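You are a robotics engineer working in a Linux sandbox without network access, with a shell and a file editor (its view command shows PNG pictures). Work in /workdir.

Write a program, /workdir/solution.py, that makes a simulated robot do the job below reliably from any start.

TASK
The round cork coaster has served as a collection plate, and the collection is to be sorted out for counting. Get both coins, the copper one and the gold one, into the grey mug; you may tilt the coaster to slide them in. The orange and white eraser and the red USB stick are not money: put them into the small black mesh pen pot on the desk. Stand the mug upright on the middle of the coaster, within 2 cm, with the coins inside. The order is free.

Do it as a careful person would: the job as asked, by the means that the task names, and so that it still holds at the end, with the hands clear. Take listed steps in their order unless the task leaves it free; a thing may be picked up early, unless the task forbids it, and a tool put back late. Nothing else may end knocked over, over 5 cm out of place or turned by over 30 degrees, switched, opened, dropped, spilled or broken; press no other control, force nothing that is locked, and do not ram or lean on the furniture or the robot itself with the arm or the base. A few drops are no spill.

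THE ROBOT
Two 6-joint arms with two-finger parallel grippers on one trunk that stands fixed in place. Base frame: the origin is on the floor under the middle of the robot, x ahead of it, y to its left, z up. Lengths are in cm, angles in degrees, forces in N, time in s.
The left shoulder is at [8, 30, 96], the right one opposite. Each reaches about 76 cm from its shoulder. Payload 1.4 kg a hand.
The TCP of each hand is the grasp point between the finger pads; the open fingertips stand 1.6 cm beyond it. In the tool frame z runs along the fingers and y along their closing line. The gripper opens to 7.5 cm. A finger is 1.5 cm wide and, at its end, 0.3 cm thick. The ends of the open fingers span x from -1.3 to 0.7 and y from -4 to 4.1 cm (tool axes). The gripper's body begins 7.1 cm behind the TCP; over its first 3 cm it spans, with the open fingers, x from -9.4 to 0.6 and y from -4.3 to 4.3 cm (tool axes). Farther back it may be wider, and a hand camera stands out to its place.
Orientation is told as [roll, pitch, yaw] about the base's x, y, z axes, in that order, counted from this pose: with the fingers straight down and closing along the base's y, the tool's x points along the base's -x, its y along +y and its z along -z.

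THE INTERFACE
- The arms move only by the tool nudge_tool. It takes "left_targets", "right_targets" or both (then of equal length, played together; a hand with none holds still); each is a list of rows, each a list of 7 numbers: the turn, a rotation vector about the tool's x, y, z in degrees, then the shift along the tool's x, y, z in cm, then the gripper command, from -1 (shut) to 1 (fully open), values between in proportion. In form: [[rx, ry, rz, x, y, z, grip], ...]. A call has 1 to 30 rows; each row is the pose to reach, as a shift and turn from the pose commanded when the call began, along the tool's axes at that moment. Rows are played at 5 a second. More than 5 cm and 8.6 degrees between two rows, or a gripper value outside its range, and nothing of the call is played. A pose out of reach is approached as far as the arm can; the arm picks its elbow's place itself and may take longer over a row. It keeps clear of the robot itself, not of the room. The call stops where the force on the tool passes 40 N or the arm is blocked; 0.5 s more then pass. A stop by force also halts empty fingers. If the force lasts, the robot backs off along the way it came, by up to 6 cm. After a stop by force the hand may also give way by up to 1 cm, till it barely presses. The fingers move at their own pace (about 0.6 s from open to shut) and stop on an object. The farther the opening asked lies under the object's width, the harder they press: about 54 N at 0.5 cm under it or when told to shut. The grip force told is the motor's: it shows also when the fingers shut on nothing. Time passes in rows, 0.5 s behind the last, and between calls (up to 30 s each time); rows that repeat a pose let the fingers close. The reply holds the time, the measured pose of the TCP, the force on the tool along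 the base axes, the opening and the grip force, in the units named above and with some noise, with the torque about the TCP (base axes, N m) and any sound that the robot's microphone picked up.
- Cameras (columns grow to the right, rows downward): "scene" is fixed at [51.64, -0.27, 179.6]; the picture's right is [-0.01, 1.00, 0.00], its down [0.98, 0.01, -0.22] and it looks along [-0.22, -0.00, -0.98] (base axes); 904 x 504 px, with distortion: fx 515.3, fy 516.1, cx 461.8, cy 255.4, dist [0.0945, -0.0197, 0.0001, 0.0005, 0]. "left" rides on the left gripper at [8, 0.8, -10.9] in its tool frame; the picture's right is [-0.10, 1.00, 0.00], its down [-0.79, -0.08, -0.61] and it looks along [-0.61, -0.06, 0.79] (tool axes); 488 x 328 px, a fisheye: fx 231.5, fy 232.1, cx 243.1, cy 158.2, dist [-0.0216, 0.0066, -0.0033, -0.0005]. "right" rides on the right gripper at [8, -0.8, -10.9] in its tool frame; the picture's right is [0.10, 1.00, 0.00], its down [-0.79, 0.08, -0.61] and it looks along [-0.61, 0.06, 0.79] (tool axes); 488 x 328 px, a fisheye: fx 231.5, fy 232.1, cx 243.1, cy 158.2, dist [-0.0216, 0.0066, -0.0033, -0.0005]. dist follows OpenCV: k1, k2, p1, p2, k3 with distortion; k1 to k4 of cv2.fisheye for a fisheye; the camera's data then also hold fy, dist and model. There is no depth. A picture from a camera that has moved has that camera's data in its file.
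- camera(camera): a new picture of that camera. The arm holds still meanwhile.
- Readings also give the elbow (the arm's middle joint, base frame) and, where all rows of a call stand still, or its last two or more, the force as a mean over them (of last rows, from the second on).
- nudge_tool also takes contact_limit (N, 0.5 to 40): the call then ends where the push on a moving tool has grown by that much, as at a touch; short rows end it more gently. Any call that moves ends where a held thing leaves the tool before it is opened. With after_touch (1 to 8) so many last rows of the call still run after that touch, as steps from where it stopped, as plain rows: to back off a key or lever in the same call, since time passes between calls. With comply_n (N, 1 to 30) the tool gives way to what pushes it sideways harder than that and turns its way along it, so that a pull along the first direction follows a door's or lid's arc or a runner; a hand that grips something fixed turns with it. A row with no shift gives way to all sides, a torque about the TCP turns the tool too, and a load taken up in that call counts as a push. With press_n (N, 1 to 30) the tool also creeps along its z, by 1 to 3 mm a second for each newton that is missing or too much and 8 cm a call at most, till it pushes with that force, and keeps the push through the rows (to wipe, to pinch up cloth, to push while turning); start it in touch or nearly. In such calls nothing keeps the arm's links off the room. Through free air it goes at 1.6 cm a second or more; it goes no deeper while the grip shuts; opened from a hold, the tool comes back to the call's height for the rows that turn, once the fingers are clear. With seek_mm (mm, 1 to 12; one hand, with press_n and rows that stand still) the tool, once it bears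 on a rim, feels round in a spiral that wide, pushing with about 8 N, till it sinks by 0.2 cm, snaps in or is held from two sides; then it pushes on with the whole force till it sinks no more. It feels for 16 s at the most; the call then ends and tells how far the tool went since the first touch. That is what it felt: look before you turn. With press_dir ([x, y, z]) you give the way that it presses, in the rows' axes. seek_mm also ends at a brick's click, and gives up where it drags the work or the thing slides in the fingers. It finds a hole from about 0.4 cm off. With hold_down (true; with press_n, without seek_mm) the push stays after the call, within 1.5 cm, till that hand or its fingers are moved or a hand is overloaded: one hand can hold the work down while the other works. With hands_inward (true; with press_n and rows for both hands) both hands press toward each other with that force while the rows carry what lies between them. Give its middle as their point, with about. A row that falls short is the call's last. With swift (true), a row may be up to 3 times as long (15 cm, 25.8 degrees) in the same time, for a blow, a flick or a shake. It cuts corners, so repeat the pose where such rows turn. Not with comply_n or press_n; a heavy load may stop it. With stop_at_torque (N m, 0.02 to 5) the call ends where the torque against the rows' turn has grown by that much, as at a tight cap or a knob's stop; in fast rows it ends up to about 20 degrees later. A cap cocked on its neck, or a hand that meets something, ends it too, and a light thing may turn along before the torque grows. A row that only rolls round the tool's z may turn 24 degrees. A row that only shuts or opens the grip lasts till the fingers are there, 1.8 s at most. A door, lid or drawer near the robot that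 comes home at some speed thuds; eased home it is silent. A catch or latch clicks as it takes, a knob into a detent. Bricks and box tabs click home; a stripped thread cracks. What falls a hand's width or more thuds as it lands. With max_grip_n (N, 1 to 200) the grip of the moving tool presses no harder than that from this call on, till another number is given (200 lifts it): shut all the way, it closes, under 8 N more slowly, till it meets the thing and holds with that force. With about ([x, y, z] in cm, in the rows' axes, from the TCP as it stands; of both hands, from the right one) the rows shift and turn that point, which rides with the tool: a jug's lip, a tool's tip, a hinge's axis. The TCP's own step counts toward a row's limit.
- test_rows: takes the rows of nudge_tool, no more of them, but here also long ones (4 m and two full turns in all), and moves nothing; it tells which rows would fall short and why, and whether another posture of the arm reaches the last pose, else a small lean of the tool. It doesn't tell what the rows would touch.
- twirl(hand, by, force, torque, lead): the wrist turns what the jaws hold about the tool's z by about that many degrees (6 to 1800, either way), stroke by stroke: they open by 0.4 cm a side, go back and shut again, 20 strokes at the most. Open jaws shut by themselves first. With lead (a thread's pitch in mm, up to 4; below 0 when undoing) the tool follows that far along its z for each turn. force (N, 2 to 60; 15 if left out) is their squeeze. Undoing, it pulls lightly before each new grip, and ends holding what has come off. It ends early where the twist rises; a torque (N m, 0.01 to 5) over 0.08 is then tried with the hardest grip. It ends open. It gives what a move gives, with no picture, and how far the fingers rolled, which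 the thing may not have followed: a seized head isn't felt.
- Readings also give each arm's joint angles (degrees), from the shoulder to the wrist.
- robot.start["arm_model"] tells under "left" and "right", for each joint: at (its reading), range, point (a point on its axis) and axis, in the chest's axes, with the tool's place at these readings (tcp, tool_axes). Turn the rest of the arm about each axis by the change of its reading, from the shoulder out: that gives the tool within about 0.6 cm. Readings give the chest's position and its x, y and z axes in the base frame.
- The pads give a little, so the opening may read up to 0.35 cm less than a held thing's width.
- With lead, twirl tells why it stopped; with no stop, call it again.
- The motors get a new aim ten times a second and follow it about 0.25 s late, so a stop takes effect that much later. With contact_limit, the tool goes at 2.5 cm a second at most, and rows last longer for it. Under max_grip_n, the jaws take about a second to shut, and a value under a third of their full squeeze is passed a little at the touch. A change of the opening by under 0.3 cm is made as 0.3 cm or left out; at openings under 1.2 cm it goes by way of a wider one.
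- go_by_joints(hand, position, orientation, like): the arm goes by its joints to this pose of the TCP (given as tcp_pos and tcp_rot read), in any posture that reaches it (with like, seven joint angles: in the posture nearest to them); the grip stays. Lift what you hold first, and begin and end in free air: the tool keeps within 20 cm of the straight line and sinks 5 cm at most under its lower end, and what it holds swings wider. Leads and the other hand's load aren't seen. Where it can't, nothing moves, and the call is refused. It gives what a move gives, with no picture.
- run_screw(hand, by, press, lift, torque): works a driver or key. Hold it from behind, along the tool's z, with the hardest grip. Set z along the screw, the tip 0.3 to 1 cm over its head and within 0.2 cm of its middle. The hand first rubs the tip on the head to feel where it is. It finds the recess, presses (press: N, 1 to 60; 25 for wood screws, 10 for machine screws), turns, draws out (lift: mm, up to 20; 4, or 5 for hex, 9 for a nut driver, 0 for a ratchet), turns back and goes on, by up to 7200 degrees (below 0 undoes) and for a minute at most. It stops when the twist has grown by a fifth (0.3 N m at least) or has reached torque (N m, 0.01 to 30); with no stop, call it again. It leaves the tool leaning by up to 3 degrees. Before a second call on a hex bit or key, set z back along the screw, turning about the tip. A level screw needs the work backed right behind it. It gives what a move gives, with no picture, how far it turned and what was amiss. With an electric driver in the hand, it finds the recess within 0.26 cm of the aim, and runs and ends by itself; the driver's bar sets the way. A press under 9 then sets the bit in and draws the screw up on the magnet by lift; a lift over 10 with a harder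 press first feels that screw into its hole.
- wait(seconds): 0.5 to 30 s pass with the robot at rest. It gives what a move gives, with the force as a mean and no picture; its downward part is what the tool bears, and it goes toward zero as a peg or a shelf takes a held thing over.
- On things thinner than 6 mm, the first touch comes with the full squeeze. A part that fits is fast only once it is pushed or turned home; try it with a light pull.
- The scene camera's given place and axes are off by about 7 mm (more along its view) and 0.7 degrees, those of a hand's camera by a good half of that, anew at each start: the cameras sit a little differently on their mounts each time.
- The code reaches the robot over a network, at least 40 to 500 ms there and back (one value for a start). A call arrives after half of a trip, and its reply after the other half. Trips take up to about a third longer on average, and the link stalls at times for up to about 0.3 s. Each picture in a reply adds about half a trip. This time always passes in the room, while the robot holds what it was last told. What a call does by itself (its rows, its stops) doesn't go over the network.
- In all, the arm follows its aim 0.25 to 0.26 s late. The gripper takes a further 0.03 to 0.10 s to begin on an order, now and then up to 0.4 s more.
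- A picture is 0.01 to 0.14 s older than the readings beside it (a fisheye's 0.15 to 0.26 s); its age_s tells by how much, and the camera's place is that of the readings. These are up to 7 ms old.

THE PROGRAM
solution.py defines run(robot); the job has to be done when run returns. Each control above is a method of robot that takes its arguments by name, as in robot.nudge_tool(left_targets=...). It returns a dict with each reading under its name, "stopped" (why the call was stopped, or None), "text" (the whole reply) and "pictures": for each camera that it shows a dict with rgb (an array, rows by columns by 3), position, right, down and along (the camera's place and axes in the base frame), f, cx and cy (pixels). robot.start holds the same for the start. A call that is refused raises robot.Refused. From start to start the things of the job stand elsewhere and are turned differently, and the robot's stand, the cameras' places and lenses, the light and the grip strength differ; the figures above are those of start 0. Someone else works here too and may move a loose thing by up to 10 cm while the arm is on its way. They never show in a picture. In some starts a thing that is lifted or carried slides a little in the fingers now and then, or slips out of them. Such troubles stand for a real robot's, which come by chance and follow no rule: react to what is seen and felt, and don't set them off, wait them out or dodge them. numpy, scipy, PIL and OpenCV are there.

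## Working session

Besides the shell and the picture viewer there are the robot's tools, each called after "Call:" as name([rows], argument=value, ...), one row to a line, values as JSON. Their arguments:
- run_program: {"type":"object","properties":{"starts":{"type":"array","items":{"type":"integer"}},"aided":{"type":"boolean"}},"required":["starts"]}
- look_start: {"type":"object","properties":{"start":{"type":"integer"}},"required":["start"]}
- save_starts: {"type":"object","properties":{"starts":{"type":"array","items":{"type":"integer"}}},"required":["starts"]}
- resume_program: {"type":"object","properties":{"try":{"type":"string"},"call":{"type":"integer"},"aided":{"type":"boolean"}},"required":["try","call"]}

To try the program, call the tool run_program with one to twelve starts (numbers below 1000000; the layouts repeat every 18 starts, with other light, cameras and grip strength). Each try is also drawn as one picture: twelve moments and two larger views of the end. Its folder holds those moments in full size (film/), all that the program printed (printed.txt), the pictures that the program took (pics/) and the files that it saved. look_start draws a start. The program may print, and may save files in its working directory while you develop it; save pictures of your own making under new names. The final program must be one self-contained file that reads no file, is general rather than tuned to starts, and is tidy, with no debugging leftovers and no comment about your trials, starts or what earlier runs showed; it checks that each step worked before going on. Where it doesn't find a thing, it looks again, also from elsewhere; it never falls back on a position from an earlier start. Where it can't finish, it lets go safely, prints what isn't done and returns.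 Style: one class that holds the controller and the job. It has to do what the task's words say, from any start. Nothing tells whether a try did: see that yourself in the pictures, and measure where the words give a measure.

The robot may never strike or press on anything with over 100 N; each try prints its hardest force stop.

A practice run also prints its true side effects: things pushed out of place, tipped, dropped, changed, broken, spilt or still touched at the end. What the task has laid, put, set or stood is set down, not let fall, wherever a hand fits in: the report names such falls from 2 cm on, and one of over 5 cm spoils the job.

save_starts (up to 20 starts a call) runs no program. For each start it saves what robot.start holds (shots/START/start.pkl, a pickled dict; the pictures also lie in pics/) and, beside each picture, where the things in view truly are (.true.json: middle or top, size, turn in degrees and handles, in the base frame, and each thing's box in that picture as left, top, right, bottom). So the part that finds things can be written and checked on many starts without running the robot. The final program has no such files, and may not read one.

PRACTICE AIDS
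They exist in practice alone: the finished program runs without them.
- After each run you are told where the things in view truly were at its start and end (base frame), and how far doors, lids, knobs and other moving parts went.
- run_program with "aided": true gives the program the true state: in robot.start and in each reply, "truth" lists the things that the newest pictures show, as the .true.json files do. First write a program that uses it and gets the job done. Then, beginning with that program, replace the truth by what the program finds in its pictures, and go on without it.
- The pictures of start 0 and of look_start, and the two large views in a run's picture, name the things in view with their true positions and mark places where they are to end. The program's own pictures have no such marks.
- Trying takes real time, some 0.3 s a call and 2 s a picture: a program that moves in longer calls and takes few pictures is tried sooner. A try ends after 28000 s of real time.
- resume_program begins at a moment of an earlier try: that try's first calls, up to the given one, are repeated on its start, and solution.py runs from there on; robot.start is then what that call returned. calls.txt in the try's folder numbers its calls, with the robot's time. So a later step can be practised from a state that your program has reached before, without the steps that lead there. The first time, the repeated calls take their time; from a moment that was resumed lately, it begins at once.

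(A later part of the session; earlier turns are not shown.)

```bash
cd /workdir; cat src/b_vision.py
```

```text
# ------------------------------------------------------------------ pictures

def project(view, points):
    """Pixels at which the view shows the points."""
    x, y, z = np.moveaxis((points - view["position"]) @ view["axes"], -1, 0)
    k = view["dist"]
    if view["model"] == "fisheye":
        radius = np.hypot(x, y) + 1e-9
        angle = np.arctan2(radius, z)
        scale = angle * np.polyval([k[3], k[2], k[1], k[0], 1], angle ** 2) / radius
        u, v = x * scale, y * scale
    else:
        x, y = x / np.maximum(z, 1), y / np.maximum(z, 1)
        square = np.minimum(x * x + y * y, 2.0)
        scale = np.polyval([k[4], k[1], k[0], 1], square)
        u = x * scale + 2 * k[2] * x * y + k[3] * (square + 2 * x * x)
        v = y * scale + 2 * k[3] * x * y + k[2] * (square + 2 * y * y)
    return np.stack([view["cx"] + view["f"] * u, view["cy"] + view["fy"] * v], -1)


def sample(image, pixels):
    pixels = np.asarray(pixels, np.float32)
    return cv2.remap(image, pixels[..., 0], pixels[..., 1], cv2.INTER_LINEAR)


def blurred(image, sigma):
    return cv2.GaussianBlur(image, (0, 0), sigma)


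def balanced(rgb):
    """The picture without its colour cast: the desk and the robot, its least warm parts, become grey."""
    rgb = rgb.astype(np.float32)
    patches = cv2.blur(rgb, (5, 5))[::4, ::4].reshape(-1, 3)
    patches = patches[(patches.min(1) > 12) & (patches.max(1) < 200)]
    if len(patches) < 100:
        return rgb
    warmth = patches[:, 0] / patches[:, 2]
    low, high = np.percentile(warmth, [10, 40])
    grey = patches[(warmth >= low) & (warmth <= high)].mean(0)
    return rgb * (grey.mean() / grey)


def corrected(view, error):
    """The view tilted about its pivot by error[0] and error[1], and raised by error[2]."""
    tilt = turn([error[0], error[1], 0])
    position = view["pivot"] + tilt @ (view["position"] - view["pivot"]) + error[2] * UP
    return dict(view, position=position, axes=tilt @ view["axes"])


def posed(view, position, tool):
    """A hand's view, given in tool axes, for the hand at a pose."""
    return dict(view, position=position + tool @ view["position"], axes=tool @ view["axes"], pivot=position)


def plan_view(view, centre, reach, height, step):
    """A level square as seen from straight above: its picture, where it is visible, its points."""
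    ticks = np.arange(-reach, reach + step / 2, step)
    points = np.stack(np.meshgrid(centre[0] + ticks, centre[1] + ticks, [height], indexing="ij"), -1)[:, :, 0]
    pixels = project(view, points)
    sight = view["position"] - points
    usable = (sight[..., 2] > 0.22 * np.linalg.norm(sight, axis=-1)) & (points[..., 0] > PLATE_FRONT - 6)
    usable &= np.linalg.norm(points[..., None, :2] - SHOULDERS, axis=-1).min(-1) < ARM_REACH
    return sample(view["rgb"], pixels), (sample(view["clear"], pixels) > 0.99) & usable, points


def corkiness(rgb):
    return np.log(np.maximum(rgb[..., 0] - 0.7 * rgb[..., 2], 0) + 15)


def whiteness(rgb):
    return np.log(rgb.min(-1) + 15)


def brightness(rgb):
    return np.log(rgb.mean(-1) + 15)


def log_colours(rgb):
    return np.log(rgb + 15)


def saturation(rgb):
    return 1 - (rgb.min(-1) + 8) / (rgb.max(-1) + 8)


def slopes(image, sigma):
    """Gradients along the first and the second axis, each with a channel axis."""
    return [np.atleast_3d(g) for g in np.gradient(blurred(image, sigma), axis=(0, 1))]


def edge_directions(image, sigma, faint):
    """The direction of edges and lines of either polarity, as doubled angles."""
    a, b = slopes(image, sigma)
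    energy = (a * a + b * b + faint ** 2).sum(-1)
    return (a * a - b * b).sum(-1) / energy, (2 * a * b).sum(-1) / energy


def ring_score(image, seen, radius, width, faint, falling):
    """For each pixel, how well a circle round it follows edges (if falling: edges that are darker outside)."""
    size = int(radius + 3 * width)
    a, b = np.mgrid[-size:size + 1, -size:size + 1]
    ring = np.exp(-0.5 * ((np.hypot(a, b) - radius) / width) ** 2)
    ring /= ring.sum()
    angle = np.arctan2(b, a)
    if falling:
        a, b = (g[..., 0] for g in slopes(image, 1.0))
        fields = [-g / np.sqrt(a * a + b * b + faint ** 2) for g in (a, b)]
    else:
        fields, angle = edge_directions(image, 0.8, faint), 2 * angle
    seen = cv2.erode(seen.astype(np.float32), np.ones((3, 3)))

    def summed(field, kernel):
        return cv2.filter2D(field * seen, -1, kernel.astype(np.float32), borderType=cv2.BORDER_CONSTANT)

    total = summed(fields[0], ring * np.cos(angle)) + summed(fields[1], ring * np.sin(angle))
    return total / np.maximum(summed(np.ones_like(seen), ring), 0.55)


def disc_mean(values, seen, radius):
    disc = cv2.getStructuringElement(cv2.MORPH_ELLIPSE, (2 * int(radius) + 1,) * 2).astype(np.float32)
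    seen = seen.astype(np.float32)
    return cv2.filter2D(values * seen, -1, disc) / np.maximum(cv2.filter2D(seen, -1, disc), 1)


def find_edges(image, clear, pixels, normals, reach, falling):
    """The strongest edge near each pixel along its normal, and whether it can be trusted."""
    offsets = np.arange(-reach - 1, reach + 1.01, 0.25)
    lines = pixels[:, None] + offsets[:, None] * normals[:, None]
    sideways = normals[:, None, ::-1] * [1, -1]
    values = sum(np.atleast_3d(sample(image, lines + k * sideways)) for k in (-1, 0, 1)) / 3
    fall = values[:, :-8] - values[:, 8:]
    strength = fall[..., 0] if falling else np.sqrt((fall ** 2).mean(-1))
    best = strength.argmax(1)
    good = (sample(clear, lines).min(1) > 0.99) & (strength.max(1) > 0.05)
    good &= (best > 0) & (best < strength.shape[1] - 1)
    return pixels + offsets[4:-4][best, None] * normals, good


def image_normals(view, points, tangents):
    """Pixels of points on an outline and its normals there; they point outward on a circle seen from above."""
    pixels = project(view, points)
    along = project(view, points + 0.05 * tangents) - pixels
    return pixels, along[:, ::-1] * [-1, 1] / np.linalg.norm(along, axis=1)[:, None]


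def fit_circles(view, image, state, circles, falling, reaches):
    """Fits level circles (radius, height) round one centre to the picture's edges.

    The state is that centre and the error of the view. Gives the middle of the first circle,
    the error and the share of the outline that lies on edges.
    """
    angles = np.arange(0, 360, 4)
    shape = np.vstack([radius * unit(angles) + height * UP for radius, height in circles])
    tangents = np.tile(unit(angles + 90), (len(circles), 1))
    image, doubt, misfit = blurred(image, 0.7), np.array(view["doubt"])[[0, 0, 1]], np.zeros(0)
    for reach in reaches:
        pixels, normals = image_normals(corrected(view, state[2:]), shape + at_height(state, 0), tangents)
        edges, good = find_edges(image, view["clear"], pixels, normals, reach, falling)
        if good.sum() < 12:
            break

        def residuals(s):
            off = project(corrected(view, s[2:]), shape[good] + at_height(s, 0)) - edges[good]
            return (off * normals[good]).sum(1)

        soft = max(0.5, reach / 5)
        for _ in range(3):
            weights = 0.4 / np.hypot(1, residuals(state) / soft)
            state = least_squares(lambda s: np.r_[weights * residuals(s), s[2:] / doubt], state, max_nfev=4).x
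        misfit = residuals(state)
    return at_height(state, circles[0][1]), state[2:], float((np.abs(misfit) < 1.0).sum() / len(shape))


def round_thing_scores(view, name, centre, reach, floor):
    """How much each place looks like the coaster, the mug or the pen pot, and those places."""
    step = 0.2

    def ring(feature, radius, height, width, faint, falling):
        rgb, seen, points = plan_view(view, centre, reach + 5, height, step)
        score = ring_score(feature(rgb), seen, radius / step, width / step, faint, falling)
        return score, rgb, seen, points

    if name == "coaster":
        score, rgb, seen, points = ring(corkiness, COASTER_RADIUS, DESK + COASTER_THICK, 0.2, 0.06, True)
        cork = disc_mean(saturation(rgb), seen, COASTER_RADIUS / step)
        return score * np.clip(cork / 0.12, 0, 1), points
    if name == "mug":
        outer, _, _, points = ring(whiteness, MUG_RADIUS, floor + MUG_HEIGHT, 0.15, 0.045, True)
        if view["model"] != "fisheye":
            return outer, points
        inner = ring(whiteness, MUG_RADIUS - MUG_WALL - 0.05, floor + MUG_HEIGHT, 0.15, 0.045, True)[0]
        return 0.7 * (outer - inner), points  # from near by, the rim shows as a bright line
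    rim, rgb, seen, points = ring(brightness, POT_RADIUS - 0.15, DESK + POT_HEIGHT, 0.18, 0.015, False)
    foot = ring(brightness, POT_RADIUS - 0.2, DESK + 0.3, 0.22, 0.015, False)[0]
    pale = disc_mean(brightness(rgb), seen, POT_RADIUS / step) - cv2.blur(brightness(rgb), (90, 90))
    score = (rim + foot + 2 * np.minimum(rim, foot)) / 4 * np.clip((0.25 - pale) / 0.2, 0, 1)
    if view["model"] == "fisheye":  # a leaning hand may see the rim alone
        score = np.maximum(score, 0.5 * rim * (np.linalg.norm((points - centre)[..., :2], axis=-1) < 2.5))
    return score, points


def find_round_thing(view, name, centre, reach, floor=DESK):
    """The middle of the top of the coaster, the mug or the pen pot and the view's error, or None."""
    tilt, lift = view["doubt"]
    across = unit(heading(at_height(centre, 0) - view["position"]) + 90)[:2]
    tilts = (0, -tilt, tilt) if tilt > 2 else (0,)
    lifts = (0, -lift, lift) if lift else (0,)
    best = 0, centre, None
    for error in (np.r_[a * across, b] for a in tilts for b in lifts):
        score, points = round_thing_scores(corrected(view, error), name, centre, reach, floor)
        peak = np.unravel_index(score.argmax(), score.shape)
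        if score[peak] > best[0]:
            best = score[peak], points[peak], error
    score, place, guess = best
    DEBUG.append((name, round(float(score), 2)))
    in_place, moved, anywhere = LEAST_SCORES[name]
    if score < (anywhere if reach > NEAR else moved if apart(place, centre) > 3 else in_place - 0.08 * (lift > 0)):
        return None
    if not lift:
        return place, guess
    feature, circles = {
        "coaster": (corkiness, [(COASTER_RADIUS, DESK + COASTER_THICK)]),
        "mug": (whiteness, [(MUG_RADIUS, floor + MUG_HEIGHT - 0.15)]),
        "pen pot": (brightness, [(POT_RADIUS - 0.15, DESK + POT_HEIGHT), (POT_RADIUS - 0.2, DESK + 0.3)])}[name]
    reaches = (4, 3) if name == "pen pot" else (7, 5, 3, 2)
    place, error, share = fit_circles(view, feature(view["rgb"]), np.r_[place[:2], guess], circles,
                                      name != "pen pot", reaches)
    DEBUG.append(('share', round(share, 2), error.round(1).tolist()))
    return (place, error) if share > (0.35 if name == "mug" else 0.2) else None


def find_bar(view, name, centre, reach):
    """The middle of the eraser or the USB stick and the heading of its pale end, or None."""
    bar, step = BARS[name], 0.08 if view["model"] == "fisheye" else 0.14
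    rgb, seen, points = plan_view(view, centre, reach + 4, DESK + bar["height"], step)
    colour = colour_of(blurred(rgb, 1.0), name) * seen
    fringe = cv2.dilate((~seen).astype(np.uint8), np.ones((5, 5))) > 0
    best = 1.5 if view["model"] == "fisheye" and reach <= NEAR else 1.0, None
    for level in (14, 30, 60, 100):
        seeds = cv2.morphologyEx((colour > level).astype(np.uint8), cv2.MORPH_CLOSE, np.ones((5, 5)))
        _, labels, stats, _ = cv2.connectedComponentsWithStats(seeds)
        area = stats[:, cv2.CC_STAT_AREA] * step ** 2
        for label in np.flatnonzero((area > 4) & (area < 30)):
            blob = labels == label
            strength = np.percentile(colour[blob], 75)
            if strength < max(22, 1.3 * level):
                continue
            blob &= colour > 0.45 * strength
            doubt, pose = match_bar(view, bar, points[blob], step)
            doubt += 0.3 * (apart(pose[0], centre) > 3 and (blob & fringe).any())  # it may be part of something else
            DEBUG.append((round(float(doubt), 2), pose[0][:2].round(1).tolist())); DEBUG.sort(key=lambda d: str(d[0]))
            if doubt < best[0]:
                best = doubt, pose
    return best[1]


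def colour_of(rgb, name):
    """How strongly each pixel has the colour of the eraser's sleeve or of the USB stick's body."""
    hue = wrapped(cv2.cvtColor(rgb / 255, cv2.COLOR_RGB2HSV)[..., 0])
    low, high = BARS[name]["hue"]
    return np.ptp(rgb, axis=-1) * ((hue > low) & (hue < high))


def match_bar(view, bar, points, step):
    """Fits a bar's coloured part to a blob. Gives a doubt (under 1 for a match), the bar's middle and heading."""
    sight = points.mean(0) - view["position"]
    ways, yaws = unit(np.arange(0, 360, 7.5)), np.arange(0.0, 180, 1.0)
    extent = (points @ ways.T).max(0) + step / 2
    centre = 2 * extent @ ways / len(ways)
    fits = []
    for width, height, unlikely in ((bar["width"], bar["height"], 0), (bar["height"], bar["width"], 0.3)):
        smears = np.tile(sight * [1, 1, 0] / -sight[2] * height, (len(yaws), 1))
        if bar["sleeve"]:  # its colour runs down the sides, but not down the ends
            smears *= np.clip(np.abs((smears * unit(yaws + 90)).sum(1, keepdims=True)) / 0.7, 0, 1)
        model = (bar["coloured"] * np.abs(unit(yaws) @ ways.T) + width * np.abs(unit(yaws + 90) @ ways.T)
                 + np.abs(smears @ ways.T)) / 2
        misfit = extent - ways @ centre - model
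        best = misfit.std(1).argmin()
        doubt = np.hypot(misfit[best].std() / 0.25, misfit[best].mean() / 0.5) + unlikely
        top = at_height(centre, points[0, 2]) + smears[best] / 2 + sight / sight[2] * (height - bar["height"])
        fits.append((doubt, top, yaws[best]))
    doubt, top, yaw = min(fits, key=lambda fit: fit[0])

    def whiteness_at(way):
        spots = [top + (bar["length"] / 2 + a) * unit(way) + b * unit(way + 90) - 0.2 * UP
                 for a in (-0.2, 0.2) for b in (-0.3, 0.3)]
        return whiteness(sample(view["rgb"], project(view, np.array([spots])))).mean()

    ends = [whiteness_at(yaw + flip) for flip in (0, 180)]
    yaw += 180 * np.argmax(ends)
    doubt += 0.4 * max(0.0, 1 - abs(ends[0] - ends[1]) / 0.3)
    middle = at_height(top, DESK + bar["height"] / 2) + (bar["length"] - bar["coloured"]) / 2 * unit(yaw)
    return doubt, (middle, yaw)


def coin_scores(view, centre, reach, coaster=None):
    """How much each place on the desk, or on the coaster if given, looks like a coin, and those places."""
    step = 0.07 if view["model"] == "fisheye" else 0.15
    floor = DESK if coaster is None else coaster[2]
    rgb, seen, points = plan_view(view, centre, reach + 2, floor + COIN_THICK / 2, step)
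    if coaster is not None:
        seen &= np.linalg.norm(points - coaster, axis=-1) < COASTER_RADIUS - 0.35
    colours = log_colours(rgb)
    outline = ring_score(colours, seen, COIN_RADIUS / step, 0.09 / step + 0.2, 0.025, False)
    inner, outer = (np.dstack([disc_mean(colours[..., k], seen, share * COIN_RADIUS / step) for k in range(3)])
                    for share in (0.9, 1.5))
    contrast = 0.6 * np.abs((inner - outer).mean(-1)) + np.ptp(inner - outer, axis=-1)
    return outline * np.clip(contrast / 0.09, 0.3, 1), points


def peaks(score, points, least, spacing):
    """The places of the highest scores, best first and at least spacing apart."""
    score, found = score.copy(), []
    while score.max() > least:
        found.append(points[np.unravel_index(score.argmax(), score.shape)])
        DEBUG.append(('peak', round(float(score.max()), 2), found[-1][:2].round(1).tolist()))
        score[np.linalg.norm(points - found[-1], axis=-1) < spacing] = 0
    return found


def handle_scores(view, rim):
    """For every tenth degree round the mug, how much a handle seems to stand out there."""
    ways = unit(np.arange(0, 360, 10))[:, None, None]
    across = np.cross(UP, ways)
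    arc = np.array([[4.7, -1.5], [5.3, -1.4], [5.9, -1.5], [6.5, -1.8], [7.0, -2.4]])[None, :, None]
    points = rim + arc[..., :1] * ways + arc[..., 1:] * UP + np.array([-1.1, 0, 1.1])[:, None] * across
    pixels = project(view, points).reshape(36, -1, 2)
    values = sample(blurred(whiteness(view["rgb"]), 0.8), pixels).reshape(36, -1, 3)
    clear = sample(view["clear"], pixels).reshape(36, -1, 3).min(-1)
    return (np.clip(values[..., 1] - values[..., ::2].max(-1), -0.1, 0.4) * clear).mean(1)


def mount_shift(view, opening):
    """How far a hand's camera sits from its told place, from the outline of the fingers. All in tool axes."""
    lines = [on_fingers(line, opening).reshape(2, -1, 3)[side] for line in (FINGER_FRONT, FINGER_BACK) for side in (0, 1)]
    points = np.vstack([along_line(line, 3) for line in lines])
    tangents = np.vstack([np.repeat(np.diff(line, axis=0), 3, axis=0) for line in lines])
    image = log_colours(view["rgb"])
    ticks = np.arange(-1.2, 1.21, 0.15)
    shifts = np.stack(np.meshgrid(ticks, ticks, ticks), -1).reshape(-1, 3)
    pixels = project(view, points - shifts[:, None])
    down, right = image_normals(view, points, tangents)[1].T[::-1]
    first, second = (sample(blurred(field, 1.2), pixels) for field in edge_directions(image, 0.9, 0.02))
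    score = (first * (down ** 2 - right ** 2) + second * 2 * down * right).mean(1) - 0.02 * (shifts ** 2).sum(1)
    shift = shifts[score.argmax()]
    for reach in (4, 2):
        pixels, normals = image_normals(view, points - shift, tangents)
        edges, good = find_edges(blurred(image, 0.9), np.ones_like(view["clear"]), pixels, normals, reach, False)
        shift = least_squares(lambda s: np.r_[((project(view, points - s) - edges) * normals).sum(1)[good], s],
                              shift, loss="cauchy", f_scale=0.7).x
    return shift, score.max()


def hide(view, points):
    """Marks the outline of a convex body as blocked in the view."""
    ahead = points[(points - view["position"]) @ view["axes"][:, 2] > 1]
    if len(ahead) > 2:
        cv2.fillConvexPoly(view["clear"], cv2.convexHull(project(view, ahead).astype(np.int32)), 0)


def cylinder(top, radius, height):
    ring = top + radius * unit(np.arange(0, 360, 15))
    return np.vstack([ring, ring - height / 2 * UP, ring - height * UP])


def box(xs, ys, zs):
    return np.stack(np.meshgrid(xs, ys, zs), -1).reshape(-1, 3).astype(float)

DEBUG = []; DEBUG2 = []
```

```bash
cd /workdir; cat src/c_arm.py; sed -n 1,400p src/d_job.py
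```

```text
# ------------------------------------------------------------------ the arms

def arm_of(start, hand):
    """The arm's model in the base frame, with the joint ranges that the plans keep to."""
    model = {key: np.array(value, float) for key, value in start["arm_model"][hand].items()}
    used = np.linalg.norm(model["axis"], axis=1) > 0.5
    chest, origin = np.array(start["chest axes"]).T, np.array(start["chest position"])
    axes = model["axis"][used] @ chest.T
    limits = model["range"][used] + [4, -4]
    limits[1, 0], limits[2, 0], limits[3, 1] = -12, 20, 68  # elbow not far back, arm not straight, wrist not folded
    return dict(used=used, at=np.radians(model["at"][used]), limits=np.radians(limits),
                points=model["point"][used] @ chest.T + origin, axes=axes / np.linalg.norm(axes, axis=1)[:, None],
                tcp=chest @ model["tcp"] + origin, tool=Rotation.from_matrix(chest @ model["tool_axes"].T).as_matrix())


def forward(arm, joints):
    """For rows of joint angles: the TCP, the tool's axes, and a point and the axis of each joint."""
    rotation, shift = np.tile(np.eye(3), (len(joints), 1, 1)), np.zeros((len(joints), 3))
    points, axes = [], []
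    for point, axis, angle in zip(arm["points"], arm["axes"], (joints - arm["at"]).T):
        points.append(rotation @ point + shift)
        axes.append(rotation @ axis)
        rotation = rotation @ Rotation.from_rotvec(np.outer(angle, axis)).as_matrix()
        shift = points[-1] - rotation @ point
    return rotation @ arm["tcp"] + shift, rotation @ arm["tool"], np.stack(points, 1), np.stack(axes, 1)


def inverse(arm, positions, tools):
    """Joint angles for rows of tool poses, and which of the poses they reach."""
    joints = np.tile(arm["at"], (len(positions), 1))
    joints[:, 0] = np.radians(heading(positions - arm["points"][0])) * arm["axes"][0, 2]
    for _ in range(25):
        tcp, tool, points, axes = forward(arm, joints)
        miss = np.hstack([positions - tcp, 20 * Rotation.from_matrix(tools @ tool.swapaxes(1, 2)).as_rotvec()])
        if np.abs(miss).max() < 0.02:
            break
        jacobian = np.concatenate([np.cross(axes, tcp[:, None] - points), 20 * axes], 2)
        step = np.linalg.solve(jacobian @ jacobian.swapaxes(1, 2) + np.eye(6), jacobian @ miss[..., None])[..., 0]
        step *= 0.5 / np.maximum(np.abs(step).max(1, keepdims=True), 0.5)
        joints = np.clip(joints + step, *arm["limits"].T)
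    return joints, np.abs(miss).max(1) < 0.1


def finger_shape(opening):
    """Points along the edges of both fingers."""
    front = np.vstack([FINGER_FRONT, [0.55, 2.6, -7.1]])
    back = np.vstack([FINGER_BACK, [-9.4, 0.3, -7.1]])
    edges = [np.vstack([line[:1], along_line(line, 2), line[-1:]]) for line in (front, front * [1, 0, 1], back)]
    return on_fingers(np.vstack(edges), opening)


def hand_shape(hand, opening):
    """Balls that stand for the fingers, the gripper's body and the camera: middles and radii."""
    fingers = finger_shape(opening)
    body = box(np.linspace(-9.4, 0.6, 5), np.linspace(-4.3, 4.3, 4), [-7.1, -10])
    side = 0.8 if hand == "left" else -0.8
    balls = np.array([[8, side, -10.9, 1.9], [5, side, -11.5, 1.2], [2, side, -12, 1.2],
                      [-4.4, 0, -13, 2.9], [-4.4, 0, -17, 2.9]])
    return np.vstack([fingers, body, balls[:, :3]]), np.r_[np.zeros(len(fingers) + len(body)), balls[:, 3]]


def handle_points(rim, way):
    return rim + np.outer([4.9, 6.0, 6.9, 6.9], unit(way)) - np.outer([2.2, 2.2, 3.2, 5.0], UP)


def distance_to_tube(points, top, radius, wall):
    offset = points - top
    sideways = np.abs(np.hypot(offset[..., 0], offset[..., 1]) - radius + wall / 2) - wall / 2
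    return np.hypot(np.maximum(sideways, 0), np.maximum(offset[..., 2], 0))


def choices(*values):
    """All combinations of the values, as one array for each."""
    return [grid.ravel() for grid in np.meshgrid(*[np.asarray(v, float) for v in values], indexing="ij")]


def resting_positions(place, floor, tools, aims, opening):
    """TCP positions that put each tool's point of aim over the place, with the fingertips on the floor."""
    tips = on_fingers(np.array([FINGER_FRONT[0], FINGER_BACK[0]]), opening)
    positions = place - (tools @ aims[..., None])[..., 0]
    positions[:, 2] = floor - (tools[:, 2] @ tips.T).min(1)
    return positions


def in_rows(start, path, pace):
    """The path of poses from the start, cut into steps that make a row each."""
    rows = []
    for position, tool in path:
        shift, twist = position - start[0], turn_vector(tool @ start[1].T)
        count = max(1, int(np.ceil(max(np.linalg.norm(shift) / pace, np.linalg.norm(twist) / 5.5))))
        rows += [(start[0] + shift * k / count, turn(twist * k / count) @ start[1]) for k in range(1, count + 1)]
        start = position, tool
    return rows


def angle_between(tool, other):
    return np.linalg.norm(turn_vector(tool @ other.T), axis=-1)


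class Sorter:
    """Drives the arms and does the job.

    Places are kept in the scene camera's frame. Each hand has a shift and a tilt that lead
    from its readings to that frame. A step that goes wrong raises RuntimeError and is tried again;
    a thing that shows in no view at all raises LookupError.
    """

    def __init__(self, robot):
        self.robot, self.reading = robot, robot.start
        self.arms = {hand: arm_of(robot.start, hand) for hand in HANDS}
        self.home = {hand: self.read_pose(hand) for hand in HANDS}
        self.opening = dict.fromkeys(HANDS, FULL_OPEN)
        self.shift = {hand: np.zeros(3) for hand in HANDS}
        self.shifts_seen = {hand: [] for hand in HANDS}
        self.tilt = {hand: np.eye(3) for hand in HANDS}
        self.mounts = {hand: [] for hand in HANDS}
        self.levelled = set()
        self.places, self.yaws = {}, {}
        self.coins, self.no_coins = [], []
        self.coins_in_mug = self.mug_placings = 0
        self.mug_miss = {hand: np.zeros(3) for hand in HANDS}
        self.coaster_is_clear, self.coaster_drift = False, np.zeros(3)
        self.held = self.first_view = self.last_tool = self.last_placer = None
        self.taken, self.failed_tools = set(), []

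    # -------------------------------------------------------------- moving

    def read_pose(self, hand):
        roll, pitch, yaw = self.reading[f"{hand}_tcp_rot"]
        return np.array(self.reading[f"{hand}_tcp_pos"], float), tool_axes(yaw, -pitch, roll)

    def pose(self, hand):
        position, tool = self.read_pose(hand)
        return position + self.shift[hand], self.tilt[hand] @ tool

    def solve(self, hand, positions, tools):
        return inverse(self.arms[hand], positions - self.shift[hand], self.tilt[hand].T @ tools)

    def send(self, hand, rows, **options):
        """Plays rows of a turn and a shift. False if they were cut short."""
        grip = 2 * self.opening[hand] / FULL_OPEN - 1
        targets = [[float(value) for value in (*row, grip)] for row in rows]
        try:
            self.reading = self.robot.nudge_tool(**{f"{hand}_targets": targets}, **options)
        except self.robot.Refused as refusal:
            raise RuntimeError(f"a move was refused: {refusal}") from refusal
        stopped = self.reading["stopped"]
        if self.held and self.held["hand"] == hand and (stopped or not self.grip_is_firm()):
            self.mind_slip(hand)
        if stopped and "left the tool" not in stopped:
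            raise RuntimeError(f"the {hand} hand was {stopped}")
        return not stopped

    def grip_is_firm(self):
        hand, width = self.held["hand"], self.held["width"]
        return self.reading[f"{hand}_gripper_force"] > 4 and abs(self.reading[f"{hand}_opening"] - width) < 0.06

    def mind_slip(self, hand):
        """Holds still till a slipping thing has come to rest, and tells whether the fingers still have it."""
        self.reading = self.robot.wait(seconds=1.5)
        name, width = self.held["name"], self.reading[f"{hand}_opening"]
        if width < 0.3 * self.held["width"] + 0.1:
            self.held = None
            raise RuntimeError(f"the {name} slipped out of the fingers")
        self.held["width"] = width
        if name == "mug" and not self.held["landing"]:
            raise RuntimeError("the mug slid in the fingers")

    def play(self, hand, path, pace=3.0):
        poses = in_rows(self.pose(hand), path, pace)
        for first in range(0, len(poses), 26):
            position, tool = self.pose(hand)
            rows = [np.r_[turn_vector(tool.T @ t), tool.T @ (p - position)] for p, t in poses[first:first + 26]]
            if not self.send(hand, rows):
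                return

    def move(self, hand, position, tool, within=0.3, pace=2.0):
        """Goes straight to a pose, and makes up for what the soft joints leave of the way."""
        for attempt in range(5):
            now, now_tool = self.pose(hand)
            aside, above, twist = apart(now, position), abs(now[2] - position[2]), angle_between(tool, now_tool)
            if aside < within and above < max(within, 0.6) and twist < 1 + 2 * within:
                return
            if attempt < 4:
                self.play(hand, [(position, tool)], pace)
        if aside > 1.3 or above > 2 or twist > 5:
            raise RuntimeError(f"the {hand} hand stays {max(aside, above):.1f} cm and {twist:.0f} degrees off its aim")

    def rise(self, hand, by):
        position, tool = self.pose(hand)
        self.move(hand, position + by * UP, tool, within=1.0, pace=1.2)

    def column(self, hand, position, tool):
        """Poses from this one straight up to the travel height, leaning outward where the arm needs it."""
        if position[2] > TRAVEL_HEIGHT - 0.7:
            return [(position, tool)]
        heights = np.linspace(position[2], TRAVEL_HEIGHT, int((TRAVEL_HEIGHT - position[2]) / 2) + 2)[1:]
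        sideways = unit(heading(position - self.arms[hand]["points"][0]) - 90)
        tools = turn(np.outer(np.arange(0, 46, 3), sideways)) @ tool
        positions = np.array([at_height(position, z) for z in heights for _ in tools])
        reached = self.solve(hand, positions, np.tile(tools, (len(heights), 1, 1)))[1].reshape(len(heights), -1)
        return [(position, tool)] + [(at_height(position, z), tools[row.argmax()]) for z, row in zip(heights, reached)]

    def travel(self, hand, position, tool, within=0.3):
        """Goes to a pose over the tops of the things on the desk."""
        now, now_tool = self.pose(hand)
        if apart(now, position) > 2.5 or angle_between(tool, now_tool) > 20:
            for _ in range(3):
                if self.pose(hand)[0][2] < TRAVEL_HEIGHT - 3:
                    self.play(hand, self.column(hand, *self.pose(hand))[1:])
            ascent, top = self.column(hand, *self.pose(hand)), self.column(hand, position, tool)[-1]
            ends = self.solve(hand, *map(np.array, zip(ascent[-1], top)))[0]
            steps = int(np.degrees(np.abs(ends[1] - ends[0]).max()) / 4.5) + 2
            positions, tools = forward(self.arms[hand], np.linspace(*ends, steps)[1:-1])[:2]
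            across = [(at_height(p, max(p[2], TRAVEL_HEIGHT - 0.5)), self.tilt[hand] @ t)
                      for p, t in zip(positions + self.shift[hand], tools)]
            self.play(hand, ascent[1:] + across + [top])
            self.move(hand, *top, within=1.2)
        if self.pose(hand)[0][2] > position[2] + 4:
            self.lower(hand, position, tool, within=2.0)
        self.move(hand, position, tool, within)

    def lower(self, hand, position, tool, within=0.5):
        """Goes down in short steps, and draws back as soon as something bears the hand."""
        column = self.column(hand, position, tool)[::-1]
        path = in_rows(column[0], column, 0.4)
        for _ in range(16):
            height = self.pose(hand)[0][2]
            if height < position[2] + within:
                return
            self.play(hand, [next((pose for pose in path if pose[0][2] < height - 1.5), path[-1])], 1.0)
            if self.reading[f"{hand}_wrist_force"][2] > 4.8:
                break
        self.rise(hand, 2.5)
        raise RuntimeError(f"something is in the way under the {hand} hand")

    def press_down(self, hand, rows, slide=np.zeros(3), force=4, **options):
        """Bears down lightly for a number of rows, which may also slide along."""
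        tool = self.pose(hand)[1]
        steps = [np.r_[0, 0, 0, tool.T @ slide * (k + 1) / rows] for k in range(rows)]
        self.send(hand, steps, press_n=force, press_dir=(-tool.T @ UP).tolist(), **options)

    def touch_down(self, hand):
        """Goes down gently till the hand sinks no more."""
        for rows in (9, 4, 4, 4, 4):
            height = self.pose(hand)[0][2]
            self.press_down(hand, rows, force=4 if rows > 4 else 5)
            if rows == 4 and height - self.pose(hand)[0][2] < 0.12:
                return

    def set_fingers(self, hand, opening, **options):
        self.opening[hand] = min(opening, FULL_OPEN)
        self.send(hand, [np.zeros(6)] * 2, **options)

    def grasp(self, hand, name, widths, force, shape, pressing=False):
        """Shuts the fingers and checks that they hold a thing of the right width. Its shape is in the base frame."""
        before = self.opening[hand]
        if pressing:
            self.opening[hand] = 0.0
            self.press_down(hand, rows=6, max_grip_n=force)
        self.set_fingers(hand, 0.0, max_grip_n=force)
        width = self.reading[f"{hand}_opening"]
        if not widths[0] < width < widths[1]:
            self.set_fingers(hand, before)
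            raise RuntimeError(f"the fingers missed the {name}: they shut to {width:.1f} cm")
        position, tool = self.pose(hand)
        self.taken.add(name)
        self.held = dict(hand=hand, name=name, width=width, pose=(position, tool), shape=(shape - position) @ tool,
                         landing=False)

    def holds(self, name):
        return self.held is not None and self.held["name"] == name

    def release(self, hand, gap):
        width, self.held = self.held["width"], None
        self.set_fingers(hand, width + gap)
        if self.reading[f"{hand}_opening"] < min(width + gap / 2, FULL_OPEN - 0.2):
            self.set_fingers(hand, width + gap)

    def park(self, hand):
        """Takes the hand home. Its shift goes back to the usual one, since a nudged thing may have misled it."""
        if self.shifts_seen[hand]:
            self.shift[hand][:2] = np.median(self.shifts_seen[hand], axis=0)
        position, tool = self.home[hand]
        if np.linalg.norm(self.read_pose(hand)[0] - position) > 2.5:
            self.travel(hand, position + self.shift[hand], self.tilt[hand] @ tool, within=1.0)

    # -------------------------------------------------------------- planning

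    def room(self, hand, positions, tools, opening, target, load):
        """For each pose, how much room the hand and its load have beyond a safety margin."""
        shape, radii = hand_shape(hand, opening)
        shape, radii = np.vstack([shape, load]), np.r_[radii, np.zeros(len(load))]
        points = positions[:, None] + shape @ tools.swapaxes(1, 2)
        read = (positions - self.shift[hand])[:, None] + shape @ (self.tilt[hand].T @ tools).swapaxes(1, 2)
        plate = np.maximum(np.abs(read) - [PLATE_FRONT, PLATE_SIDE, PLATE_TOP], 0)
        gaps = [np.linalg.norm(plate, axis=-1) - 0.4, np.where(radii > 0, points[..., 2] - DESK - 2.2, 99)]
        other, other_tool = self.pose(HANDS[hand == "left"])
        for *middle, radius in ((0, 0, -3, 6), (-4.4, 0, -11, 8), (8, 0, -11, 4)):
            gaps.append(np.linalg.norm(points - other - other_tool @ middle, axis=-1) - radius)
        for name, radius, wall in (("mug", MUG_RADIUS, MUG_WALL), ("pen pot", POT_RADIUS, 0.3)):
            if name in self.places and target != f"carried {name}":
                margin = 0.5 if name == target == "mug" else 1.2
                gaps.append(distance_to_tube(points, self.places[name], radius, wall) - margin)
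                if name == "mug" and name in self.yaws:
                    gaps += [np.linalg.norm(points - point, axis=-1) - 1.0 - margin
                             for point in handle_points(self.places[name], self.yaws[name])]
        return (np.min(gaps, axis=0) - radii).min(1)

    def pose_costs(self, hand, positions, tools, opening, target=None, load=np.zeros((0, 3))):
        """How awkward each pose is: infinite if out of reach or in something's way."""
        joints, reached = self.solve(hand, positions, tools)
        low, high = self.arms[hand]["limits"].T
        strain = np.clip(1 - np.degrees(np.minimum(joints - low, high - joints)) / 14, 0, 1)
        room = self.room(hand, positions, tools, opening, target, load)
        stretch = np.linalg.norm((positions - self.arms[hand]["points"][0])[:, :2], axis=1) - 42
        cost = (strain ** 2).sum(1) + np.clip(1 - room / 2, 0, 1) ** 2 + (np.maximum(stretch, 0) / 20) ** 2
        return np.where(reached & (room > 0), cost, np.inf)

    def best_of(self, hand, costs, tools, **plan):
        """The cheapest option. It favours the hand's present heading and shuns grips that have failed."""
        swing = np.abs(wrapped(heading(tools[:, :, 1]) - heading(self.pose(hand)[1][:, 1])))
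        costs = costs + 0.002 * swing + 0.2 * (swing > 12)
        for tool in self.failed_tools:
            costs = costs + 0.5 * (angle_between(tools, tool) < 20)
        best = costs.argmin()
        return dict({key: values[best] for key, values in plan.items()}, hand=hand, cost=costs[best], tool=tools[best])

    def outward(self, hand, place):
        return heading(place - self.arms[hand]["points"][0])

    def plan_look(self, hand, place, height=TRAVEL_HEIGHT):
        """A pose above a place, from which the hand's camera sees it."""
        yaws, leans = choices(self.outward(hand, place) + np.arange(-60, 61, 20), np.arange(-20, 46, 5))
        tools, back = tool_axes(yaws, leans), np.tan(np.radians(leans)) * max(0.0, height - place[2] - 5)
        positions = at_height(place, height) - back[:, None] * unit(yaws)
        costs = np.maximum(leans / 40, -leans / 15) + self.pose_costs(hand, positions, tools, FULL_OPEN)
        return self.best_of(hand, costs, tools, position=positions)

    def plan_pinch(self, hand, coin):
        """How to pinch a coin by its edge, with both fingertips on the surface that it lies on."""
        floor, coaster = self.floor_under(coin), self.places["coaster"]
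        yaws, leans = choices(self.outward(hand, coin) + np.arange(-105, 106, 7.5), [0, 8, 16, 24, 32])
        tools, aims = tool_axes(yaws, leans), np.c_[np.minimum(leans / 40, 0.4), 0 * leans, TIP + 0 * leans]
        positions = resting_positions(coin, floor, tools, aims, COIN_OPENING)
        costs = leans / 6 + sum(self.pose_costs(hand, positions + z * UP, tools, COIN_OPENING) for z in (0, 3))
        for side in (-90, 90):
            tips = coin + (COIN_OPENING / 2 + 0.15) * unit(yaws + side)
            inside = COASTER_RADIUS - np.linalg.norm((tips - coaster)[:, :2], axis=1)
            costs += 2 * np.clip(1 - (inside if floor > DESK else -inside), 0, 2)
            for other in self.coins:
                if apart(other, coin) > 1:
                    costs += 2 * np.clip(COIN_RADIUS + 1.3 - np.linalg.norm((tips - other)[:, :2], axis=1), 0, 2)
        return self.best_of(hand, costs, tools, position=positions, aim=aims, opening=[COIN_OPENING] * len(yaws))

    def plan_bar_grip(self, hand, name, pull=0):
        """How to take the eraser or the USB stick: by its sides if the arm allows, else by its ends."""
        bar, place = BARS[name], self.places[name] + pull
        plans = []
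        for quarter, width, skews in ((0, bar["width"], [-14, -7, 0, 7, 14]), (90, bar["length"], [0])):
            flips, skews, leans, rolls = choices([0, 180], skews, np.arange(4, 41, 4), [-12, -6, 0, 6, 12])
            count, opening = len(flips), min(width + 2 * BAR_CLEARANCE, FULL_OPEN)
            tools = tool_axes(self.yaws[name] + quarter + flips + skews, leans, rolls)
            aims = np.tile([0, 0, 1.15], (count, 1))
            positions = resting_positions(place, DESK, tools, aims, opening)
            costs = (skews / 16) ** 2 + (rolls * (width + 1.7) / 50) ** 2 + ((leans - 12) / 35) ** 2
            costs += (quarter > 0) * (width / 4 + (leans / 40) ** 2)
            costs += sum(self.pose_costs(hand, positions + z * UP, tools, opening) for z in (0, 3)) / 2
            plans.append(self.best_of(hand, costs, tools, position=positions, aim=aims, lean=leans,
                                      opening=[opening] * count, width=[width] * count))
        return min(plans, key=lambda plan: plan["cost"])

    def plan_drop(self, hand, name, load, opening):
        """How to hold a load over the mug or the pen pot, with its lower end as deep inside as it safely goes."""
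        rim = self.places[name]
        yaws, leans, depths, leads = choices(self.outward(hand, rim) + np.arange(-60, 61, 15), np.arange(5, 51, 5),
                                             np.arange(-1.2, 3, 0.8), [-0.9, 0, 0.9] if name == "pen pot" else [0])
        tools = tool_axes(yaws, leans)
        positions = rim - tools @ load.mean(0) + leads[:, None] * unit(yaws)
        positions[:, 2] = rim[2] - depths - (tools[:, 2] @ np.vstack([load, finger_shape(opening)]).T).min(1)
        costs = ((leans - 20) / 30) ** 2 - 0.3 * depths - 0.4 * np.minimum(depths, 0.4) + 0.2 * np.abs(leads)
        costs += self.pose_costs(hand, positions, tools, opening, name, load)
        return self.best_of(hand, costs, tools, position=positions, depth=depths)

    def plan_mug_move(self, hand):
        """How to take the mug by its wall and carry it upright to the coaster."""
        rim, goal = self.places["mug"], self.mug_goal()
        yaws, sides, leans, swings = choices(self.outward(hand, rim) + np.arange(-90, 91, 15), [-90, 90],
                                             np.arange(0, 46, 7.5), [-50, -25, 0, 25, 50])
        tools, spokes = tool_axes(yaws, leans), (MUG_RADIUS - MUG_WALL / 2) * unit(yaws + sides)
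        offsets = spokes - tools @ [0, 0, TIP] - RIM_GRIP_DEPTH * UP
        costs = ((leans - 18) / 30) ** 2 + (swings / 70) ** 2
        costs += 3 * np.clip(1 - np.abs(wrapped(yaws + sides - self.yaws["mug"])) / 80, 0, 1)
        room = goal[0] - self.shift[hand][0] - PLATE_FRONT
        costs += 3 * (room + 7.5 * unit(self.yaws["mug"] + swings)[:, 0] < 2) + (np.inf if room < MUG_RADIUS + 1 else 0)
        costs += self.pose_costs(hand, rim + offsets, tools, RIM_OPENING, "mug")
        for share, lift in ((0, MUG_LIFT), (0.5, MUG_LIFT), (1, MUG_LIFT), (1, 0)):
            swing, middle = turn(np.outer(share * swings, UP)), rim + share * (goal - rim) + lift * UP
            positions = middle + (swing @ offsets[..., None])[..., 0]
            costs += self.pose_costs(hand, positions, swing @ tools, RIM_OPENING, "carried mug") / 2
        return self.best_of(hand, costs, tools, position=rim + offsets, swing=swings)

    def plan_drag(self, hand, spots, spot_costs, pull):
        """How to set the shut fingertips on one of the spots and draw them along."""
        picks, yaws, leans, rolls = choices(range(len(spots)), self.outward(hand, spots[0]) + np.arange(-140, 141, 20),
                                            np.arange(-30, 46, 15), [-24, 0, 24])
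        picks, tools = picks.astype(int), tool_axes(yaws, leans, rolls)
        positions = spots[picks] - tools @ [0, 0, TIP]
        costs = np.take(spot_costs, picks) + (leans / 40) ** 2 + (rolls / 30) ** 2
        costs += sum(self.pose_costs(hand, positions + shift, tools, 0) for shift in (0, pull, 6 * UP))
        return self.best_of(hand, costs, tools, position=positions)

    def best_hand(self, cost, job):
        costs = {hand: cost(hand) for hand in HANDS}
        hand = min(costs, key=costs.get)
        if np.isinf(costs[hand]):
            raise RuntimeError(f"neither arm can {job}")
        return hand

    def nearest_hand(self, name):
        return self.best_hand(lambda hand: self.plan_look(hand, self.places[name])["cost"], f"reach the {name}")

    # -------------------------------------------------------------- seeing

    def view(self, camera):
        """A new picture, with the camera's corrected place and a mask of what the robot itself hides."""
        if camera in HANDS:
            self.reading = self.robot.wait(seconds=0.5)
        picture = self.robot.camera(camera=camera)["pictures"][camera]
        view = dict(picture, rgb=balanced(picture["rgb"]), camera=camera, position=np.array(picture["position"]),
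                    axes=np.column_stack([picture[key] for key in ("right", "down", "along")]),
                    clear=np.ones(picture["rgb"].shape[:2], np.float32))
        return self.hand_view(camera, view) if camera in HANDS else self.scene_view(view)

    def scene_view(self, view):
        shift = (self.shift["left"] + self.shift["right"]) * [0.4, 0.4, 0]
        hide(view, shift + box([-8, PLATE_FRONT], [-PLATE_SIDE, 0, PLATE_SIDE], [PLATE_BOTTOM, PLATE_TOP]))
        for hand, arm in self.arms.items():
            joints = np.radians(np.array(self.reading[f"{hand}_joint angles"])[None, arm["used"]])
            points = shift + forward(arm, joints)[2][0]
            for link in zip(points[:-1], points[1:]):
                hide(view, np.vstack([cylinder(end, 5.0, 0) for end in link]))
            position, tool = self.read_pose(hand)
            hide(view, shift + position + hand_shape(hand, self.reading[f"{hand}_opening"])[0] @ tool.T)
        return dict(view, pivot=view["position"], doubt=(0, 0), clear=cv2.erode(view["clear"], np.ones((9, 9))))

    def hand_view(self, hand, view):
        position, tool = self.read_pose(hand)
        opening = self.reading[f"{hand}_opening"]
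        view.update(position=tool.T @ (view["position"] - position), axes=tool.T @ view["axes"])
        if opening > FULL_OPEN - 0.1 and len(self.mounts[hand]) < 3:
            self.mounts[hand].append(mount_shift(view, opening))
        if self.mounts[hand]:
            view["position"] = view["position"] + max(self.mounts[hand], key=lambda found: found[1])[0]
        view["clear"][:] = 0
        cv2.circle(view["clear"], (int(view["cx"]), int(view["cy"])), int(view["f"]), 1, -1)
        for finger in np.split(finger_shape(opening), 2):
            hide(view, finger)
        hide(view, box([-9.4, 0.6], np.linspace(-6, 6, 7), [-7.1, -12]))
        view["past load"] = view["clear"].copy()
        if self.held and self.held["hand"] == hand:
            hide(view, self.held["shape"])
        view["clear"] = cv2.erode(view["clear"], np.ones((5, 5)))
        view["doubt"] = (2, 0.6) if hand in self.levelled else (4, 1.2)
        return dict(posed(view, *self.pose(hand)), unposed=view)

    def floor_under(self, place):
        on_coaster = "coaster" in self.places and apart(place, self.places["coaster"]) < COASTER_RADIUS - 0.4
        return DESK + COASTER_THICK * on_coaster

    def news(self, view, *places):
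        """A scene view that is blocked wherever it still looks as it did at first, except round the given places."""
        now, before = (blurred(log_colours(v["rgb"]), 1.5) for v in (view, self.first_view))
        change = np.abs(now - before - np.median(now - before, axis=(0, 1))).max(-1)
        changed = ((change > 0.12) | (self.first_view["clear"] == 0)).astype(np.float32)
        for place in places:
            cv2.circle(changed, project(view, place).astype(int).tolist(), 18, 1, -1)
        return dict(view, clear=view["clear"] * cv2.dilate(changed, np.ones((21, 21))))

    def without(self, view, *names):
        """The view, blocked where it shows the mug or the coaster."""
        view = dict(view, clear=view["clear"].copy())
        for name, radius, height in (("mug", MUG_RADIUS + 0.1, MUG_HEIGHT), ("coaster", COASTER_RADIUS, 0)):
            if name in names and name in self.places:
                hide(view, cylinder(self.places[name], radius, height))
        return view

    def load_view(self, view):
        """A hand's view of what it holds, as if the hand were still where it took that."""
        return dict(posed(view["unposed"], *self.held["pose"]), clear=view["past load"])

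    def spot(self, view, name, reach=NEAR, afresh=False):
        """Looks for a thing round its last place or, without a reach, anywhere in the view, and notes its place.

        If a hand sees it a little off that place, it is the hand that stands off, unless the place is taken afresh.
        """
        camera = view["camera"]
        if reach and name in self.places:
```

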